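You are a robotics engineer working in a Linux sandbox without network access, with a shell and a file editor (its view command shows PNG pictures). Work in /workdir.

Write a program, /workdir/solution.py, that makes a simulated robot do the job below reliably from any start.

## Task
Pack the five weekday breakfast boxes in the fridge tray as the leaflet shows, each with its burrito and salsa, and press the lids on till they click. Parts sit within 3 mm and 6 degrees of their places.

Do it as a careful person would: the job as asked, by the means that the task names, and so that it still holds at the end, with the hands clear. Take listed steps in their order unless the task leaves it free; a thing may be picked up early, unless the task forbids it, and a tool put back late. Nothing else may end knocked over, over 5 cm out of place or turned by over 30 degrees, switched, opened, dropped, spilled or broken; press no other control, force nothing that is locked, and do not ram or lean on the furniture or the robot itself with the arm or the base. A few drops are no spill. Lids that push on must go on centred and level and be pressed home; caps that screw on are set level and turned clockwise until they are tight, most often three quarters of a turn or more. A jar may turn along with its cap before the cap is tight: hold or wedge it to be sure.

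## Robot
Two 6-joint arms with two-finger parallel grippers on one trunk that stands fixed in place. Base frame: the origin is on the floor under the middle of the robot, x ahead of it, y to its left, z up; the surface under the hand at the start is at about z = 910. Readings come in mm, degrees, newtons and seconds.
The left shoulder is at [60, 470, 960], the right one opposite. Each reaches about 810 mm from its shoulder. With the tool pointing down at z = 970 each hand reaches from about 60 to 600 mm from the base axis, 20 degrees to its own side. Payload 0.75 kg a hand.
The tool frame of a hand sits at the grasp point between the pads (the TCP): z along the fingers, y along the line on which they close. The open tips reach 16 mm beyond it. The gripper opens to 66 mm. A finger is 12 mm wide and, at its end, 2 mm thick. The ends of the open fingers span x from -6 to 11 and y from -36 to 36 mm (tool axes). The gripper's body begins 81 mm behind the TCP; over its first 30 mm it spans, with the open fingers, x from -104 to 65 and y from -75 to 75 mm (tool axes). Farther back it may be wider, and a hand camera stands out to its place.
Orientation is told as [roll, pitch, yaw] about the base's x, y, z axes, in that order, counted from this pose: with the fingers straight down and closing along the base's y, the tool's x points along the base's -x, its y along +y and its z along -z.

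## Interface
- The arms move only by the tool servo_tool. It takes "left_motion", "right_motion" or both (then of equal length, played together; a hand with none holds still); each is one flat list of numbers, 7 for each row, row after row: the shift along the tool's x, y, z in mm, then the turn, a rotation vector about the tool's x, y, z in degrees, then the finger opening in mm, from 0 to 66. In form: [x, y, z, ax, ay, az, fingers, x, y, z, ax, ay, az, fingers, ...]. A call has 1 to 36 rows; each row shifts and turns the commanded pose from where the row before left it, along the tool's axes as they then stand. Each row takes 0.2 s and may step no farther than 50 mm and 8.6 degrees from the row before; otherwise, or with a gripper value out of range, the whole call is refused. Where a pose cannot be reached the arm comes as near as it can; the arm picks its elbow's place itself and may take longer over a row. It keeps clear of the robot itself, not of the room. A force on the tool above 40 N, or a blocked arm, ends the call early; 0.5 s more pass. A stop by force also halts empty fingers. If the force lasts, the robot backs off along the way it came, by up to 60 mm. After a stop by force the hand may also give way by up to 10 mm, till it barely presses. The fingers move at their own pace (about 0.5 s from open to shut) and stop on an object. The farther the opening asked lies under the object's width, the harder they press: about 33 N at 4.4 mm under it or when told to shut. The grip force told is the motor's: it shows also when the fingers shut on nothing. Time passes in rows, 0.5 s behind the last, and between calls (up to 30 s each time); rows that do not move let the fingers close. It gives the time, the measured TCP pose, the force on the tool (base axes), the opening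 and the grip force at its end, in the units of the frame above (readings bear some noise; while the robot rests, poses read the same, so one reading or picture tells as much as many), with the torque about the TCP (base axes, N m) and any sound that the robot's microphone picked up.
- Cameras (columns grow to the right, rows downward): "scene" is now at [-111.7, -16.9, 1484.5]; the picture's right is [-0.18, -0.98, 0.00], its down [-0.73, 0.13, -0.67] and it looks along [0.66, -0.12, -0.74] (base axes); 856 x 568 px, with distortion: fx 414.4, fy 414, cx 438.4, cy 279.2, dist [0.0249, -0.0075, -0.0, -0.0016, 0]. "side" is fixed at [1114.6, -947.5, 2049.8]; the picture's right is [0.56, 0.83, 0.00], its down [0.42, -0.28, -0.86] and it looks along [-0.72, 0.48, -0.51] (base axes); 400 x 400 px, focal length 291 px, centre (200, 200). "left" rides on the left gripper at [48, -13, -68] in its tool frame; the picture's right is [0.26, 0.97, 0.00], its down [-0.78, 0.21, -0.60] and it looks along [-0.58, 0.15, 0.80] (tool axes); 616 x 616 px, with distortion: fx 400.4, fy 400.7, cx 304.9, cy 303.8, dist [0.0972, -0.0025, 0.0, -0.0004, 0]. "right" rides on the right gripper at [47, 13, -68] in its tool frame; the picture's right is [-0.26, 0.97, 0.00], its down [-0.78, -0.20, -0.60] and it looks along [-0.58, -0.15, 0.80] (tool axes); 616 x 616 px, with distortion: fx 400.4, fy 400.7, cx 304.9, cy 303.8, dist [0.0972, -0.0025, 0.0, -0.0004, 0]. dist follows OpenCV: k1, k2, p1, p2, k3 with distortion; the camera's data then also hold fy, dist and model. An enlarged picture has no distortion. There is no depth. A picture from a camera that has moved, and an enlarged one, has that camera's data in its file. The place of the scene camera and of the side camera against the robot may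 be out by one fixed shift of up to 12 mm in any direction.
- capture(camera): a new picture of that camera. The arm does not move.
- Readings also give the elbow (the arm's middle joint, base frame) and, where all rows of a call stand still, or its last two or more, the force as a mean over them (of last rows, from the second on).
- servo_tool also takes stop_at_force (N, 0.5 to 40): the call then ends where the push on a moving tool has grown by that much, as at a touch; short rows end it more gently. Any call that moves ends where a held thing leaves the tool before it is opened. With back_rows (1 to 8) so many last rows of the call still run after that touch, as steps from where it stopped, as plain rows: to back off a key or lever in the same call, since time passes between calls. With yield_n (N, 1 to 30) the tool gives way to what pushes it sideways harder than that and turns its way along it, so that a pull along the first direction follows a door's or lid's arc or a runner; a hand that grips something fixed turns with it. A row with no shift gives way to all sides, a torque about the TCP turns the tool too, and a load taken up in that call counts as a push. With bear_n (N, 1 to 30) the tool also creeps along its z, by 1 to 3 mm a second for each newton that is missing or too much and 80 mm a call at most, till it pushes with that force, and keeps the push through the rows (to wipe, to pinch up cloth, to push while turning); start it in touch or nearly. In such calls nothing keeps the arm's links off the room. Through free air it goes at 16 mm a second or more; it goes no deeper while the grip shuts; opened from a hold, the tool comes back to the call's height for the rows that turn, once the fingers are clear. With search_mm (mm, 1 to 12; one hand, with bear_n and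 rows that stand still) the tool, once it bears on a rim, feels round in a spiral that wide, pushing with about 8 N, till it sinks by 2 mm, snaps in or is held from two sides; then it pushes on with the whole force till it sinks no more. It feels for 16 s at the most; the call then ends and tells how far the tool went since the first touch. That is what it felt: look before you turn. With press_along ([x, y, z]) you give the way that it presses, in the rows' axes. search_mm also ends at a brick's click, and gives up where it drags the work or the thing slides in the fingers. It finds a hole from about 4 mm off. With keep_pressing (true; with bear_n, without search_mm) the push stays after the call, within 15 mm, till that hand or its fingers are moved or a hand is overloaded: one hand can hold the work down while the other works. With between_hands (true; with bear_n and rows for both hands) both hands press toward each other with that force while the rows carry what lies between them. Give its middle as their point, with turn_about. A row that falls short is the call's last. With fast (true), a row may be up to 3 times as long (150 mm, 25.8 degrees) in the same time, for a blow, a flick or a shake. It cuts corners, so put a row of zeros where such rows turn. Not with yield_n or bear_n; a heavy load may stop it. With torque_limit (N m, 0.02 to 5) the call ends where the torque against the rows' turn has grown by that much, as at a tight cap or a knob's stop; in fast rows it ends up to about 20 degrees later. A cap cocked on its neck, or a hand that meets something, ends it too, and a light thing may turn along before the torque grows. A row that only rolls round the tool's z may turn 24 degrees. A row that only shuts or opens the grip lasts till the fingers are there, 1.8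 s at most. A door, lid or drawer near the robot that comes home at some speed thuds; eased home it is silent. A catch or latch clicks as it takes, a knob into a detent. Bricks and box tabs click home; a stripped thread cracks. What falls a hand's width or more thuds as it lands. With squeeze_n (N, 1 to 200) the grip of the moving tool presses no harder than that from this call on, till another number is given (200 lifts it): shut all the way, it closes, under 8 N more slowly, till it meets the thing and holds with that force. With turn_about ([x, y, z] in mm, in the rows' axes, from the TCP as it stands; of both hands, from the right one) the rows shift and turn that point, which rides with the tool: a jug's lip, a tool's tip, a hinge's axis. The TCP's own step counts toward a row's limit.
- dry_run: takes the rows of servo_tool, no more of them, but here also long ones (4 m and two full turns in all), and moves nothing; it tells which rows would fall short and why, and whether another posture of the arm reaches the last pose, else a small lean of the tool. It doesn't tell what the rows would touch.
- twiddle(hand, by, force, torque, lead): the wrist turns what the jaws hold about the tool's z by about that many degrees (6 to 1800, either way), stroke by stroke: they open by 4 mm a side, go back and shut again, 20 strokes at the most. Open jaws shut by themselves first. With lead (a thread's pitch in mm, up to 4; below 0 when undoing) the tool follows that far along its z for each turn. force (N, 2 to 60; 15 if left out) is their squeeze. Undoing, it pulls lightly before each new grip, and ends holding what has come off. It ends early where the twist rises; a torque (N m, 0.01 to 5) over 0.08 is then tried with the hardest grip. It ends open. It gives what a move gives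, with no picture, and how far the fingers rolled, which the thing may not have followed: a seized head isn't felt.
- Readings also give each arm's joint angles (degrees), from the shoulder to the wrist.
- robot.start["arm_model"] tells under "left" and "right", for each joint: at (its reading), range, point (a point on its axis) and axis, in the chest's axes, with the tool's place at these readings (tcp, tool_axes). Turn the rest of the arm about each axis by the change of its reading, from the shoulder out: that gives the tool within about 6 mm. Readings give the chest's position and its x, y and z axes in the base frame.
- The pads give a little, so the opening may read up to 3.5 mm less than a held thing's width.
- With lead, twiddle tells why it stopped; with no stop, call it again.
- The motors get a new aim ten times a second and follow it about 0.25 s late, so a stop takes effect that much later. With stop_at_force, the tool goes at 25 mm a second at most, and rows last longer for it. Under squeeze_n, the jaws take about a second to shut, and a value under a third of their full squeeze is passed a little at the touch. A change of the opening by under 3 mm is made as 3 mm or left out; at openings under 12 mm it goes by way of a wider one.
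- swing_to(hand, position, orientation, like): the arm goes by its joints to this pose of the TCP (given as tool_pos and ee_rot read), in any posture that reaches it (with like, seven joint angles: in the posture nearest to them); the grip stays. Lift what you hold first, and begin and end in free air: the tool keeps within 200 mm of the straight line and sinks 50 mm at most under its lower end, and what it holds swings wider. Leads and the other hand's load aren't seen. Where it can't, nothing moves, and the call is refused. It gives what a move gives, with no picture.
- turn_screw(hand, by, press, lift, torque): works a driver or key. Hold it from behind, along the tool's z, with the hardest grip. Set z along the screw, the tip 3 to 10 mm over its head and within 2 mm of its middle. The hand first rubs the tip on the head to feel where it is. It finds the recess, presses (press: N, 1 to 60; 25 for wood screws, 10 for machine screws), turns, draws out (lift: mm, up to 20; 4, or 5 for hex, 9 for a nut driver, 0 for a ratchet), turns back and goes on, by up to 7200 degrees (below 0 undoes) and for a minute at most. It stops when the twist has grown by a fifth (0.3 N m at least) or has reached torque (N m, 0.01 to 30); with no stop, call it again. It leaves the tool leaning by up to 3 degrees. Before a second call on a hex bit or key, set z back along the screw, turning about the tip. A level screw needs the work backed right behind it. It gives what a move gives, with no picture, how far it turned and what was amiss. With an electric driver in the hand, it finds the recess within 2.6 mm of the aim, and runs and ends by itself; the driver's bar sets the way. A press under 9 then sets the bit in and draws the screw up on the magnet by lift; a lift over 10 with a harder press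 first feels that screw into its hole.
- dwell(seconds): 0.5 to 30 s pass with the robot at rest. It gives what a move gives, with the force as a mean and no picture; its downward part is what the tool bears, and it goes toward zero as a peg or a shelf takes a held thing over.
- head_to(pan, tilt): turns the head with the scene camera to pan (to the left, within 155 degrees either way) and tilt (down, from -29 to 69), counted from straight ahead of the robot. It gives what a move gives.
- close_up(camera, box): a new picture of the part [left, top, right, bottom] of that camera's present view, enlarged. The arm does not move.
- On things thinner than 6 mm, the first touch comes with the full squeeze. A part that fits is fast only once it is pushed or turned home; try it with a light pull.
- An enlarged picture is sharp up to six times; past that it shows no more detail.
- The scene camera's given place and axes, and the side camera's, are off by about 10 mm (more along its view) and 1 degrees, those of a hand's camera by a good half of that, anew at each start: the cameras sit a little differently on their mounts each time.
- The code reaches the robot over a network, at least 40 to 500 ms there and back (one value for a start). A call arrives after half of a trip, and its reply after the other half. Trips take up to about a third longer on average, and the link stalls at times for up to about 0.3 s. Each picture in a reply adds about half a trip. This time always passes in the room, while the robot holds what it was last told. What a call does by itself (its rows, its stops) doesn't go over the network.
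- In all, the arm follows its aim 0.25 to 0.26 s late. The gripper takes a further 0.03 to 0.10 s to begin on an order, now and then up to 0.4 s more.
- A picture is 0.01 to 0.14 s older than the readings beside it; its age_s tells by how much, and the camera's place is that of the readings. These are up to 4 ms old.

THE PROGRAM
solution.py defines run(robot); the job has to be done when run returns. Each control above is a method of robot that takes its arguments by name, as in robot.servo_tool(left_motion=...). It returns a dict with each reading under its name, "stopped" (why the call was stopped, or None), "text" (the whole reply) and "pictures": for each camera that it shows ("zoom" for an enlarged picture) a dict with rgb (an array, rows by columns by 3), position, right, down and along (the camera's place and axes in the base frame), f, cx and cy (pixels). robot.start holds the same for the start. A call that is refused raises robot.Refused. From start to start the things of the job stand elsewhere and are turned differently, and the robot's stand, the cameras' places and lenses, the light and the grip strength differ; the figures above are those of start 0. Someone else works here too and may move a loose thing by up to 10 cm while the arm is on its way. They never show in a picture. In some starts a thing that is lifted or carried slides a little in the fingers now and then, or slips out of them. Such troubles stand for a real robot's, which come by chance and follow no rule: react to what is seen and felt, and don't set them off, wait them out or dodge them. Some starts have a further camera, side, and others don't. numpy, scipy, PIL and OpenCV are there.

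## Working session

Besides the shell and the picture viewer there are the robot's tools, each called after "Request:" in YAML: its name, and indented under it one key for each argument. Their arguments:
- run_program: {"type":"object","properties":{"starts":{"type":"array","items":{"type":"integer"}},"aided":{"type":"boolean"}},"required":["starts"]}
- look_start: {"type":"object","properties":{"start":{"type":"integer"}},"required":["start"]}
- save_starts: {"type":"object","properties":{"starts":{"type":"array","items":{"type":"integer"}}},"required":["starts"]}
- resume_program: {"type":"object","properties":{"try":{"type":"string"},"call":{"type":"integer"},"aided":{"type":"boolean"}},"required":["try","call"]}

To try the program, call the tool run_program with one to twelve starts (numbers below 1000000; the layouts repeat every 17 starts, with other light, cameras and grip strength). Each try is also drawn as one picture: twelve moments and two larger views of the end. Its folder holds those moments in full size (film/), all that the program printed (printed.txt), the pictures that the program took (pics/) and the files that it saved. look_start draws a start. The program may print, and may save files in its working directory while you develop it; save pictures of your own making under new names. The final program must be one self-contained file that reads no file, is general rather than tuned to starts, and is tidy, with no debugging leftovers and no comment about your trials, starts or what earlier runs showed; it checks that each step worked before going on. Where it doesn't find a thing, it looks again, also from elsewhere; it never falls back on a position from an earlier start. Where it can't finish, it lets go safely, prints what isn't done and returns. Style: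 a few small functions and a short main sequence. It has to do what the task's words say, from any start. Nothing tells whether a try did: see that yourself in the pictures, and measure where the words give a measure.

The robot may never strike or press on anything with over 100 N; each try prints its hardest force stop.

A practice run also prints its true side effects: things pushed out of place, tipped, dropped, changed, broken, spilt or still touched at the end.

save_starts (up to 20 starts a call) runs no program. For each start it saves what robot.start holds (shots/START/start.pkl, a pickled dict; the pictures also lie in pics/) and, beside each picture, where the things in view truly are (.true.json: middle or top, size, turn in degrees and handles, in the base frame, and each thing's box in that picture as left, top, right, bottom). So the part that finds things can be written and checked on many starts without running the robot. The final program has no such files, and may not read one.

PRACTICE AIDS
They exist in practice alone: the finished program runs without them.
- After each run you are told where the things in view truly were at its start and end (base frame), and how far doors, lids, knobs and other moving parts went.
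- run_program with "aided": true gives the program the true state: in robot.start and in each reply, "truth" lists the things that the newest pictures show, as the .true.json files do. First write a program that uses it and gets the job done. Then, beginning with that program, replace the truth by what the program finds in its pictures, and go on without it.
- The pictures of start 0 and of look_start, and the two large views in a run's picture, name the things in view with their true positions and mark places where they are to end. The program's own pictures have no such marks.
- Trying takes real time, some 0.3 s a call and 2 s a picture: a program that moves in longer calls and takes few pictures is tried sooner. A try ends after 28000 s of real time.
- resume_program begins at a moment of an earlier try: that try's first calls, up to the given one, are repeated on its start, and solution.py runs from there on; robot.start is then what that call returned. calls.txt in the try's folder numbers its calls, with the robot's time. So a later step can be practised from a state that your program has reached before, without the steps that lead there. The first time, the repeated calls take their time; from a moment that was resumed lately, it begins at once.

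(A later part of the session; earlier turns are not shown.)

```bash
cd /workdir; ls; wc -l p/*.py; cat build.sh
```

```text
build.sh
exp
p
pics
runs
shots
solution.py
src
start0
v
  127 p/a_kin.py
   85 p/b_model.py
  144 p/c_view.py
  165 p/d_world.py
  200 p/e_find.py
  250 p/f_plan.py
  248 p/g_move.py
   76 p/h_look.py
  362 p/i_job.py
 1657 total
#!/bin/bash
cd /workdir; cat p/[a-y]_*.py exp/dev.py "$@" > solution.py
```

```bash
cd /workdir; cat p/a_kin.py p/b_model.py p/c_view.py p/d_world.py
```

```text
"""Packs five breakfast boxes into the fridge tray: boxes, burritos, salsas, then the lids.

The hand cameras find every part and, in the same filter, calibrate the arms. A planner picks
grasps and hand-over places within reach, and every move is checked in a picture afterwards.
Lengths are in mm and angles in degrees. A part's frame lies in the middle of its underside,
with x along its length (in a box: toward the burrito's compartment) and z up.
"""
from contextlib import suppress
from functools import cache
from itertools import product

import cv2
import numpy as np
from scipy.spatial.transform import Rotation

# The leaflet, Monday to Friday.
DAYS = ['MON', 'TUE', 'WED', 'THU', 'FRI']
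LEAFLET = {'box': ['red', 'orange', 'yellow', 'green', 'blue'],
           'burrito': ['red', 'green', 'red', 'green', 'red'],
           'cup': ['red', 'red', 'green', 'green', 'red'],
           'lid': ['clear'] * 5}

TABLE = 910.0
SIDE = {'left': 1, 'right': -1}
inv = np.linalg.inv
norm = np.linalg.norm


# ---------------------------------------------------------------- poses and kinematics

def turn(axis, angle):
    """Rotation matrices about axis 0, 1 or 2, for one angle or an array of them."""
    c, s = np.cos(np.radians(angle)), np.sin(np.radians(angle))
    R = np.zeros(np.shape(angle) + (3, 3))
    i, j = (axis + 1) % 3, (axis + 2) % 3
    R[..., axis, axis], R[..., i, i], R[..., j, j], R[..., j, i], R[..., i, j] = 1, c, c, s, -s
    return R


def pose(position, R=np.eye(3)):
    T = np.zeros(np.broadcast_shapes(np.shape(position)[:-1], R.shape[:-2]) + (4, 4))
    T[..., :3, :3], T[..., :3, 3], T[..., 3, 3] = R, position, 1
    return T


def twist(v):
    return pose(v[:3], cv2.Rodrigues(np.radians(v[3:]))[0])


def untwist(T):
    return np.r_[T[:3, 3], Rotation.from_matrix(T[:3, :3]).as_rotvec(degrees=True)]


def apply(T, points):
    return points @ np.swapaxes(T[..., :3, :3], -1, -2) + T[..., None, :3, 3]


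def raised(T, height):
    return pose([0, 0, height]) @ T


def heading(T):
    return np.degrees(np.arctan2(T[1, 0], T[0, 0]))


def wrap(angle, period=360):
    return (angle + period / 2) % period - period / 2


DOWN = np.diag([-1.0, 1.0, -1.0])
FLANGE = turn(1, -90) @ DOWN
UPPER_ARM, FOREARM, HAND = np.array([60.0, 0, 300]), 300.0, 199.7


def shoulder(hand):
    return np.array([60.0, 470 * SIDE[hand], 960])


def chain(hand, q):
    """The tool's pose at joint angles q, with the joints' axes and points on them."""
    s = SIDE[hand]
    links = [(2, -s, 0, np.zeros(3)), (1, 1, 0, UPPER_ARM), (1, 1, -90, [FOREARM, 0, 0]),
             (0, -s, 0, np.zeros(3)), (1, 1, 0, np.zeros(3)), (0, -s, 0, [HAND, 0, 0])]
    R, p, axes, points = np.eye(3), shoulder(hand), [], []
    for angle, (axis, sense, zero, link) in zip(q, links):
        axes.append(sense * R[:, axis])
        points.append(p)
        R = R @ turn(axis, sense * angle + zero)
        p = p + R @ link
    return pose(p, R @ FLANGE), np.array(axes), np.array(points)


def forward(hand, q):
    return chain(hand, q)[0]


def wrist(hand, T):
    return T[..., :3, 3] - HAND * T[..., :3, 2] - shoulder(hand)


def inverse(hand, T):
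    """Joint angles (elbow up) for one pose or many; out of reach, the arm is stretched."""
    s, w, upper = SIDE[hand], wrist(hand, T), norm(UPPER_ARM)
    d = np.minimum(norm(w, axis=-1), upper + FOREARM - 0.01)
    azimuth = np.degrees(np.arctan2(w[..., 1], w[..., 0]))
    rise = np.degrees(np.arctan2(w[..., 2], np.hypot(w[..., 0], w[..., 1])))
    a = np.degrees(np.arccos((upper ** 2 + d ** 2 - FOREARM ** 2) / (2 * upper * d)))
    b = np.degrees(np.arccos((FOREARM ** 2 + d ** 2 - upper ** 2) / (2 * FOREARM * d)))
    lift = np.degrees(np.arctan2(UPPER_ARM[2], UPPER_ARM[0])) - rise - a
    M = np.swapaxes(turn(2, azimuth) @ turn(1, b - rise), -1, -2) @ T[..., :3, :3] @ FLANGE.T
    angles = np.degrees([-s * np.arctan2(M[..., 1, 0], -M[..., 2, 0]), np.arccos(M[..., 0, 0].clip(-1, 1)),
                         -s * np.arctan2(M[..., 0, 1], M[..., 0, 2])])
    return np.stack([-s * azimuth, lift, b - rise + 90 - lift, *angles], -1)


def attitude(yaw, tilt, roll=0):
    """A tool pointing down, its camera toward yaw, and its tip tilted that way too."""
    return turn(2, yaw) @ turn(0, roll) @ turn(1, -np.asarray(tilt)) @ np.diag([1.0, -1, -1])


def joints(reply, hand):
    """The joint readings, averaged with those that the tool's reading implies."""
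    q = np.delete(reply[hand + '_joint angles'], 2)
    R = Rotation.from_euler('xyz', reply[hand + '_ee_rot'], degrees=True).as_matrix() @ DOWN
    return q + wrap(inverse(hand, pose(reply[hand + '_tool_pos'], R)) - q).clip(-0.1, 0.1) / 2


# ---------------------------------------------------------------- the parts and their edges

# Weights of red, green and blue that make a part stand out from its surroundings.
HUES = {'red': (1, -.5, -.5), 'orange': (1, -.1, -.9), 'yellow': (.55, .45, -1), 'green': (-.7, 1.4, -.7),
        'blue': (-.8, -.2, 1), 'clear': (-4, 0, 4), 'bright': (1, 1, 1), 'dark': (-.3, -.3, -.3)}
# Half length, half width and height.
SIZE = {'tray': (103.5, 215, 15), 'box': (83, 29, 32), 'burrito': (51, 20.6, 42.3), 'cup': (21.3, 21.3, 40),
        'lid': (86.5, 32.5, 28)}
# Outlines: a core's half length and width, and how far the wall stands out from it at each height.
OUTLINE = {'box': ((77, 23), [(3.1, 0), (5.95, 31)]),
           'cup': ((0, 0), [(21.2, 35), (21.3, 39.8)]),
           'lid': ((77, 23), [(8.5, 0), (9.55, 9), (5.45, 26.9)])}
PITCH, LABELS, DIVIDER, BAND = 86.0, (-99.5, -78.4), -31.0, 16.7


def line(start, end, inward, hue, count):
    """Edge samples: rows of point, direction, the side where the hue is stronger, and the hue."""
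    start, end = np.array(start, float), np.array(end, float)
    points = start + (np.arange(count)[:, None] + .5) / count * (end - start)
    return np.hstack([points, np.tile([*(end - start), *inward, *HUES[hue]], (count, 1))])


def finger_edges(opening):
    edges = []
    for s in (1, -1):
        a, b, c, d, e = [(x, s * (opening / 2 + y), z) for x, y, z in [
            (7.4, -.17, 16.2), (-2.3, -.17, 16.2), (7.4, 2.3, 16.2), (13.8, 15.5, -15), (-22.5, 5.5, -40)]]
        edges += [line(a, b, (0, s, 0), 'dark', 6), line(c, d, (-1, 0, 0), 'dark', 16),
                  line(b, e, (0, s, 0), 'dark', 20)]
    return np.vstack(edges)


def tray_edges(eye):
    edges = [line((101.9, -212, 15), (101.9, 212, 15), (-1, 0, 0), 'dark', 40)]
    edges += [line((-100, s * 214.8, 15), (100, s * 214.8, 15), (0, -s, 0), 'dark', 20)
              for s in (1, -1) if s * eye[1] < 214]
    for day, hue in enumerate(LEAFLET['box']):
        y = (2 - day) * PITCH
        edges.append(line((93.6, y - 28, 15), (93.6, y + 28, 15), (1, 0, 0), 'bright', 8))
        for s, x in zip((1, -1), LABELS):
            edges += [line((x, y - 27, 15.5), (x, y + 27, 15.5), (s, 0, 0), hue, 12),
                      line((-97, y + s * 29.07, 15.5), (-81, y + s * 29.07, 15.5), (0, -s, 0), hue, 6),
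                      line((-71, y + s * 31, 15), (89, y + s * 31, 15), (0, s, 0), 'bright', 16)]
    return np.vstack(edges)


def outline_edges(kind, hue, eye):
    """The silhouette of a box, cup or lid, as seen from the point eye of its own frame."""
    (length, width), profile = OUTLINE[kind]
    if length:
        sides = [(x, s * width, 0, s) for s in (1, -1) for x in np.linspace(-length, length, 32)]
        ends = [(s * length, y, s, 0) for s in (1, -1) for y in np.linspace(-width, width, 16)]
        core, out = np.hsplit(np.array(sides + ends), 2)
    else:
        out = turn(2, np.arange(0, 360, 7.5))[:, :2, 0]
        core = 0 * out
    offset, height = np.array(profile).T
    spread = (((core - eye[:2]) * out).sum(1)[:, None] + offset) / np.maximum(eye[2] - height, 1)
    ring, zero = spread.argmax(1), 0 * out[:, 0]
    return np.c_[core + offset[ring, None] * out, height[ring], out[:, 1], -out[:, 0], zero, -out, zero,
                 np.tile(HUES[hue], (len(out), 1))]


def burrito_edges(hue, eye):
    """The outline of the tape round a burrito, whose section is a well-rounded square."""
    a = np.radians(np.arange(-178, 180, 4))
    radius = (abs(np.sin(a)) ** 2.73 + abs(np.cos(a)) ** 2.73) ** (-1 / 2.73)
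    y, z = 20.6 * radius * np.sin(a), 21.2 + 21.1 * radius * np.cos(a)
    spread = (y - eye[1]) / np.maximum(eye[2] - z, 1)
    first, last = spread.argmin(), spread.argmax()
    sides = [line((-15, y[i], z[i]), (15, y[i], z[i]), (0, -y[i], 21 - z[i]), hue, 14) for i in (first, last)]
    return np.vstack(sides + [[s * BAND, y[i], z[i], 0, y[i + 1] - y[i - 1], z[i + 1] - z[i - 1], -s, 0, 0, *HUES[hue]]
                              for s in (1, -1) for i in range(first + 4, last - 3, 2)])


def part_edges(kind, hue, eye):
    if kind == 'tray':
        return tray_edges(eye)
    if kind == 'burrito':
        return burrito_edges(hue, eye)
    divider = [line((DIVIDER + s * 1.55, -22, 27.7), (DIVIDER + s * 1.55, 22, 27.7), (-s, 0, 0), 'bright', 10)
               for s in (1, -1) if kind == 'box' and s * (eye[0] - DIVIDER) < 10]
    return np.vstack([outline_edges(kind, hue, eye)] + divider)


# ---------------------------------------------------------------- measuring in a picture

def sample(image, uv, method=cv2.INTER_LINEAR):
    uv = uv.astype(np.float32)
    return cv2.remap(image, uv[..., 0], uv[..., 1], method)


class View:
    """A picture from a hand camera, with the arm's readings beside it."""

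    def __init__(self, shot, reply, hand):
        self.lens = shot['pictures'][hand]
        self.hand, self.q, self.opening = hand, joints(reply, hand), reply[hand + '_opening']
        self.rgb = cv2.GaussianBlur(self.lens['rgb'].astype(np.float32), (0, 0), 0.7)
        self.free = np.pad(np.ones(np.subtract(self.rgb.shape[:2], 12), np.uint8), 6)
        self.slopes = {}

    def project(self, points):
        """Pixels of points in the camera's frame; those beside or behind it land far outside."""
        lens, (k1, k2, p1, p2, k3) = self.lens, self.lens['dist']
        depth = np.maximum(points[..., 2], norm(points[..., :2], axis=-1) / 3 + 1e-6)
        x, y = points[..., 0] / depth, points[..., 1] / depth
        r = np.minimum(x * x + y * y, 1.5)
        radial = 1 + r * (k1 + r * (k2 + r * k3))
        return np.stack([lens['f'] * (x * radial + 2 * p1 * x * y + p2 * (r + 2 * x * x)) + lens['cx'],
                         lens['fy'] * (y * radial + 2 * p2 * x * y + p1 * (r + 2 * y * y)) + lens['cy']], -1)

    def hide(self, mask, points, margin):
        """Clears the convex hull of points in the camera's frame from a mask."""
        hull = cv2.convexHull(self.project(points).round().astype(np.int32))
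        cv2.fillConvexPoly(mask, hull, 0)
        cv2.polylines(mask, [hull], True, 0, 2 * margin + 1)

    def hide_fingers(self, tool):
        blade = [(7.4, -.2, 16.2), (-2.3, -.2, 16.2), (7.4, 2.3, 16.2), (18, 24, -35), (-22.5, 5.5, -40),
                 (-36, 7, -70), (-20, 30, -60)]
        root = [(x, y, z) for x, z in ((15, -27), (18, -60), (-20, -60)) for y in (8, 50)]
        for corners, s in product((blade, root), (1, -1)):
            self.hide(self.free, apply(tool, np.add(corners, [0, self.opening / 2, 0]) * [1, s, 1]), 7)
        self.slopes = {}

    def slope(self, blur):
        """The colour gradients along columns and rows, relative to the brightness."""
        if blur not in self.slopes:
            weight = cv2.GaussianBlur(self.free.astype(np.float32), (0, 0), blur)[..., None] + 1e-6
            smooth = cv2.GaussianBlur(self.rgb * self.free[..., None], (0, 0), blur) / weight
            scale = blur / 8 * self.free[..., None] / (smooth.mean(2, keepdims=True) + 15)
            self.slopes[blur] = [cv2.Sobel(smooth, -1, *order) * scale for order in ((1, 0), (0, 1))]
        return self.slopes[blur]

    def trace(self, edges, T):
        """Where edge samples lie in the picture, their outward normals, and how a twist moves them."""
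        points = edges[:, :3]
        steps = [edges[:, 3:6] / norm(edges[:, 3:6], axis=1)[:, None], edges[:, 6:9]]
        steps += [0 * points + e for e in np.eye(3)] + [np.radians(np.cross(e, points)) for e in np.eye(3)]
        uv = self.project(apply(T, points))
        moves = (self.project(apply(T, points + 0.01 * np.array(steps))) - uv) / 0.01
        normal = moves[0][:, ::-1] * [1, -1] / (norm(moves[0], axis=1)[:, None] + 1e-9)
        normal *= -np.sign((normal * moves[1]).sum(1))[:, None]
        return uv, normal, moves[2:].transpose(1, 2, 0)

    def shows(self, uv):
        column, row = uv.round().clip(0, len(self.free) - 1).astype(int).T
        return self.free[row, column] > 0

    def contrast(self, uv, normal, hues, reach):
        """How much each hue falls off outward, at each pixel within reach along the normals."""
        across = uv[:, None] + np.arange(-reach - 1, reach + 2)[:, None] * normal[:, None]
        along = normal[:, None, ::-1] * [1, -1]
        strip = sum(sample(self.rgb, across + k * along) for k in (-5, -3, -1, 1, 3, 5)) / 6
        level = (strip * hues[:, None]).sum(2)
        return (level[:, :-2] - level[:, 2:]) / (strip.mean((1, 2))[:, None] + 15)

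    def nearest_edges(self, uv, normal, hues, reach):
        """The shift along each normal to the likeliest edge; NaN where there is none."""
        c = self.contrast(uv, normal, hues, reach)
        left, middle, right = c[:, :-2], c[:, 1:-1], c[:, 2:]
        shifts = np.arange(1 - reach, reach)
        merit = middle * ((middle >= left) & (middle > right) & (middle > .05)) * np.exp(-(shifts / reach) ** 2)
        at = np.arange(len(c)), merit.argmax(1)
        fine = (left[at] - right[at]) / np.minimum(left[at] - 2 * middle[at] + right[at], -1e-6) / 2
        shift = shifts[at[1]] + fine.clip(-.5, .5)
        return np.where((merit[at] > 0) & self.shows(uv + shift[:, None] * normal), shift, np.nan)


def search_edges(view, edges, T, spread):
    """The twist, drawn from the covariance spread, that lays the edges best on the picture."""
    uv, normal, motion = view.trace(edges, T)
    near = np.flatnonzero((abs(uv - 308) < 340).all(1))
    near = near[::len(near) // 100 + 1]
    best, root = np.zeros(6), np.linalg.cholesky(spread)
    if len(near) == 0:
        return best
    uv, normal, motion, hues = uv[near], normal[near], motion[near], edges[near, 9:]
    pixels = np.median(norm(motion @ root, axis=(1, 2)))
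    for blur, scale in ((5, 1.4), (3, .45), (2, .15)):
        if pixels * scale < blur / 2:
            continue
        draws = best + scale * np.random.default_rng(0).normal(size=(3000, 6)) @ root.T
        draws[0] = best
        at = uv + np.einsum('nij,dj->dni', motion, draws, optimize=True)
        fall = -sum(np.einsum('dnc,nc->dn', sample(slope, at, cv2.INTER_NEAREST), hues * normal[:, [i]])
                    for i, slope in enumerate(view.slope(blur)))
        score = fall.clip(0, .12).mean(1) - 3e-4 * (np.linalg.solve(root, draws.T) ** 2).sum(0)
        best = draws[score.argmax()]
    return best


class Fit:
    """A pose fitted to a picture: T in the camera's frame, and how well the picture supports it."""

    def __init__(self, view, model, T, spread, grain):
        """model(T) gives the edges seen at a pose, which are soft by grain mm; spread is the covariance about T."""
        prior, stiffness = T, np.pad(inv(spread), (0, 1)) + np.diag([0] * 6 + [4])
        self.T, self.seen, self.match = T @ twist(search_edges(view, model(T), T, spread)), 0, 0
        for reach in (8, 5, 4):
            edges = model(self.T)
            uv, normal, motion = view.trace(edges, self.T)
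            keep = view.shows(uv)
            self.seen = keep.sum()
            if self.seen < 10:
                self.match = 0
                return
            pixels = np.maximum(grain * view.lens['f'] / apply(self.T, edges[keep, :3])[:, 2:], 1)
            shift = view.nearest_edges(uv[keep], normal[keep] * pixels, edges[keep, 9:], reach)
            found, shift = np.isfinite(shift), np.nan_to_num(shift)
            # The last column lets all edges swell or shrink a little, as blur makes them do.
            A = np.c_[np.einsum('ni,nij->nj', normal[keep] / pixels, motion[keep]), np.ones(self.seen)]
            offset, step = np.r_[untwist(inv(prior) @ self.T), 0], np.zeros(7)
            for scale in (reach / 2, reach / 4, reach / 4, reach / 5):
                weight = 2 * found / (1 + ((shift - A @ step) / scale) ** 2) ** 2
                step = np.linalg.solve(A.T * weight @ A + stiffness, A.T * weight @ shift - stiffness @ offset)
            self.T = self.T @ twist(step[:6])
        residual = shift - A @ step
        self.edges, self.good = edges[keep], found & (abs(residual) < 1.5)
        self.match, self.share = self.good.mean(), self.seen / len(edges)
        ends = self.good[abs(self.edges[:, 6]) == 1]
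        if len(ends) >= 8 and ends.mean() < .3:     # long sides alone also fit a part that has slid along them
            self.match = min(self.match, .35)
        H = A.T * weight @ A
        self.information = H[:6, :6] - np.outer(H[:6, 6], H[6, :6]) / (H[6, 6] + 4)
        self.pull = A[:, :6].T * weight @ residual


# ---------------------------------------------------------------- what is known of arms and parts

MOUNT = {hand: pose([47.5, -12.6 * s, -67.9], Rotation.from_matrix(
    [[.2558 * s, -.776, -.5766], [.9667, .2053 * s, .1527 * s], [0, -.5965, .8026]]).as_matrix())
    for hand, s in SIDE.items()}
# An arm's errors, as standard deviations: of its joint readings, of its shoulder's place, of its
# camera's mount, and a passing error of its tool.
ARM_DOUBT = np.array([[1, .4, .5, 3, 2, 2], [4, 3, 1.5, .25, .25, .01], [4, 4, 4, .4, .4, .4],
                      [.5, .5, .5, .12, .12, .12]])
MODEL_DOUBT = np.array([.2, .2, .5, .25, .25, .1])
GRAIN = {'burrito': .7}       # the edge of its tape is soft


def resting(shift, yaw):
    """The doubt about a part that stands on something."""
    return np.array([shift, shift, .3, .2, .2, yaw])


class Part:
    def __init__(self, kind, hue, index):
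        self.kind, self.hue, self.index = kind, hue, index
        self.base = None      # its pose when last set: in the room, or in the tool of the hand that holds it
        self.hand = None
        self.last = None      # where it was when it went astray
        self.day = None       # the day whose place it fills
        self.clicked = False
        self.tries = 0        # how often it was set in its place, or sought, in vain

    def __str__(self):
        return f'{self.hue} {self.kind}'


class World:
    """A Kalman filter over the errors of both arms and the poses of all parts."""

    def __init__(self):
        names = [('tray', 'grey')] + [(kind, hue) for kind, hues in LEAFLET.items() for hue in hues]
        self.parts = [Part(kind, hue, 48 + 6 * i + np.arange(6)) for i, (kind, hue) in enumerate(names)]
        self.tray = self.parts[0]
        self.arm = dict(zip(SIDE, np.arange(48).reshape(2, 4, 6)))
        self.x = np.zeros(48 + 6 * len(names))
        self.P = np.diag(np.r_[ARM_DOUBT.flat, ARM_DOUBT.flat, np.ones(6 * len(names))] ** 2)
        self.last_q = {hand: np.zeros(6) for hand in SIDE}
        self.leaflet = (-260, 260)
        self.clicks = 0
        self.failed = []      # the grasps that came to nothing since the last good one

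    def known(self):
        return [part for part in self.parts if part.base is not None]

    def standing(self):
        return [part for part in self.known() if part.hand is None]

    def filled(self, kind, day):
        return next((part for part in self.parts if (part.kind, part.day) == (kind, day)), None)

    def put(self, part, T, doubt, hand=None):
        part.base, part.hand = T, hand
        self.x[part.index] = self.P[part.index] = self.P[:, part.index] = 0
        self.loosen(part, doubt)

    def lose(self, part, near):
        part.last = pose([*near[:2, 3], TABLE])
        part.base = part.hand = part.day = None

    def loosen(self, part, doubt):
        """Allows for a move of the part: doubt is per axis, or a root of the covariance."""
        root = np.diag(doubt) if np.ndim(doubt) == 1 else doubt
        self.P[np.ix_(part.index, part.index)] += root @ root.T

    def pose(self, part):
        return part.base @ twist(self.x[part.index])

    def errors(self, hand):
        offsets, foot, _, passing = self.x[self.arm[hand]]
        return offsets, pose(shoulder(hand)) @ twist(foot) @ pose(-shoulder(hand)), twist(passing)

    def tool(self, hand, q):
        """Where the tool truly is when the joints read q."""
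        offsets, foot, passing = self.errors(hand)
        return foot @ forward(hand, q + offsets) @ passing

    def aim(self, hand, T):
        """What the joints read when the tool truly is at T."""
        offsets, foot, passing = self.errors(hand)
        return wrap(inverse(hand, inv(foot) @ T @ inv(passing)) - offsets)

    def wrist(self, hand, T):
        return wrist(hand, inv(self.errors(hand)[1]) @ T)

    def mount(self, hand):
        return MOUNT[hand] @ twist(self.x[self.arm[hand][2]])

    def camera(self, view):
        return self.tool(view.hand, view.q) @ self.mount(view.hand)

    def relative(self, view, part):
        """The pose of a part (None: the tool) in the camera's frame."""
        if part is None:
            return inv(self.mount(view.hand))
        return inv(self.mount(view.hand) if part.hand else self.camera(view)) @ self.pose(part)

    def jacobian(self, view, part):
        back, J = inv(self.relative(view, part)), np.zeros((6, len(self.x)))
        for i in np.r_[self.arm[view.hand].flat, part.index if part else []].astype(int):
            self.x[i] += 1e-3
            D = back @ self.relative(view, part) * 1e3
            self.x[i] -= 1e-3
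            J[:, i] = *D[:3, 3], *np.degrees([D[2, 1], D[0, 2], D[1, 0]])
        return J

    def arrive(self, view):
        """Lets the tool's passing error fade with the way that the arm has come."""
        passing = self.arm[view.hand][3]
        keep = np.exp(-norm(view.q - self.last_q[view.hand]) / 40)
        self.x[passing] *= keep
        self.P[passing] *= keep
        self.P[:, passing] *= keep
        self.P[passing, passing] += (1 - keep ** 2) * ARM_DOUBT[3] ** 2
        self.last_q[view.hand] = view.q

    def unhidden(self, view, part, edges, T):
        """Leaves out the edges that other parts hide."""
        points, keep = apply(T, edges[:, :3]), np.ones(len(edges), bool)
        if part.kind == 'box' and part.hand is None and self.pose(part)[2, 3] > TABLE + 3:
            keep = edges[:, 2] > 0
        for other in self.known():
            if other in (part, self.tray) or other.hand not in (None, view.hand):
                continue
            back = inv(self.relative(view, other))
            eye, ends = back[:3, 3], apply(back, points)
            high = np.add(SIZE[other.kind], [1, 1, 0])
            bounds = (np.array([high * [-1, -1, 0], high])[:, None] - eye) / (ends - eye + 1e-9)
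            enter, leave = bounds.min(0).max(1), bounds.max(0).min(1)
            keep &= (enter > leave) | (enter > 1) | (leave < 0)
        return edges[keep]

    def spread(self, view, part):
        """The covariance of the part's pose as this camera sees it."""
        J = self.jacobian(view, part)
        return J @ self.P @ J.T

    def fit(self, view, part):
        def model(T):
            if part is None:
                return finger_edges(view.opening)
            edges = part_edges(part.kind, part.hue, inv(T)[:3, 3])
            if part.kind == 'lid' and part.hand:      # it gives in the grip
                edges[:, 1] *= min(view.opening / 57.2, 1)
            return self.unhidden(view, part, edges, T)
        spread = self.spread(view, part) + np.diag(MODEL_DOUBT ** 2)
        return Fit(view, model, self.relative(view, part), spread, GRAIN.get(part and part.kind, 0))

    def absorb(self, view, part, fit):
        soften = inv(np.eye(6) + fit.information * MODEL_DOUBT ** 2)
        information, start = soften @ fit.information, self.x.copy()
        for _ in range(2):
            J = self.jacobian(view, part)
            surprise = untwist(inv(self.relative(view, part)) @ fit.T) + J @ (self.x - start)
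            gain = self.P @ J.T @ inv(np.eye(6) + information @ J @ self.P @ J.T)
            self.x = start + gain @ (information @ surprise + soften @ fit.pull)
        self.P = self.P - gain @ information @ J @ self.P
        self.P = (self.P + self.P.T) / 2
```

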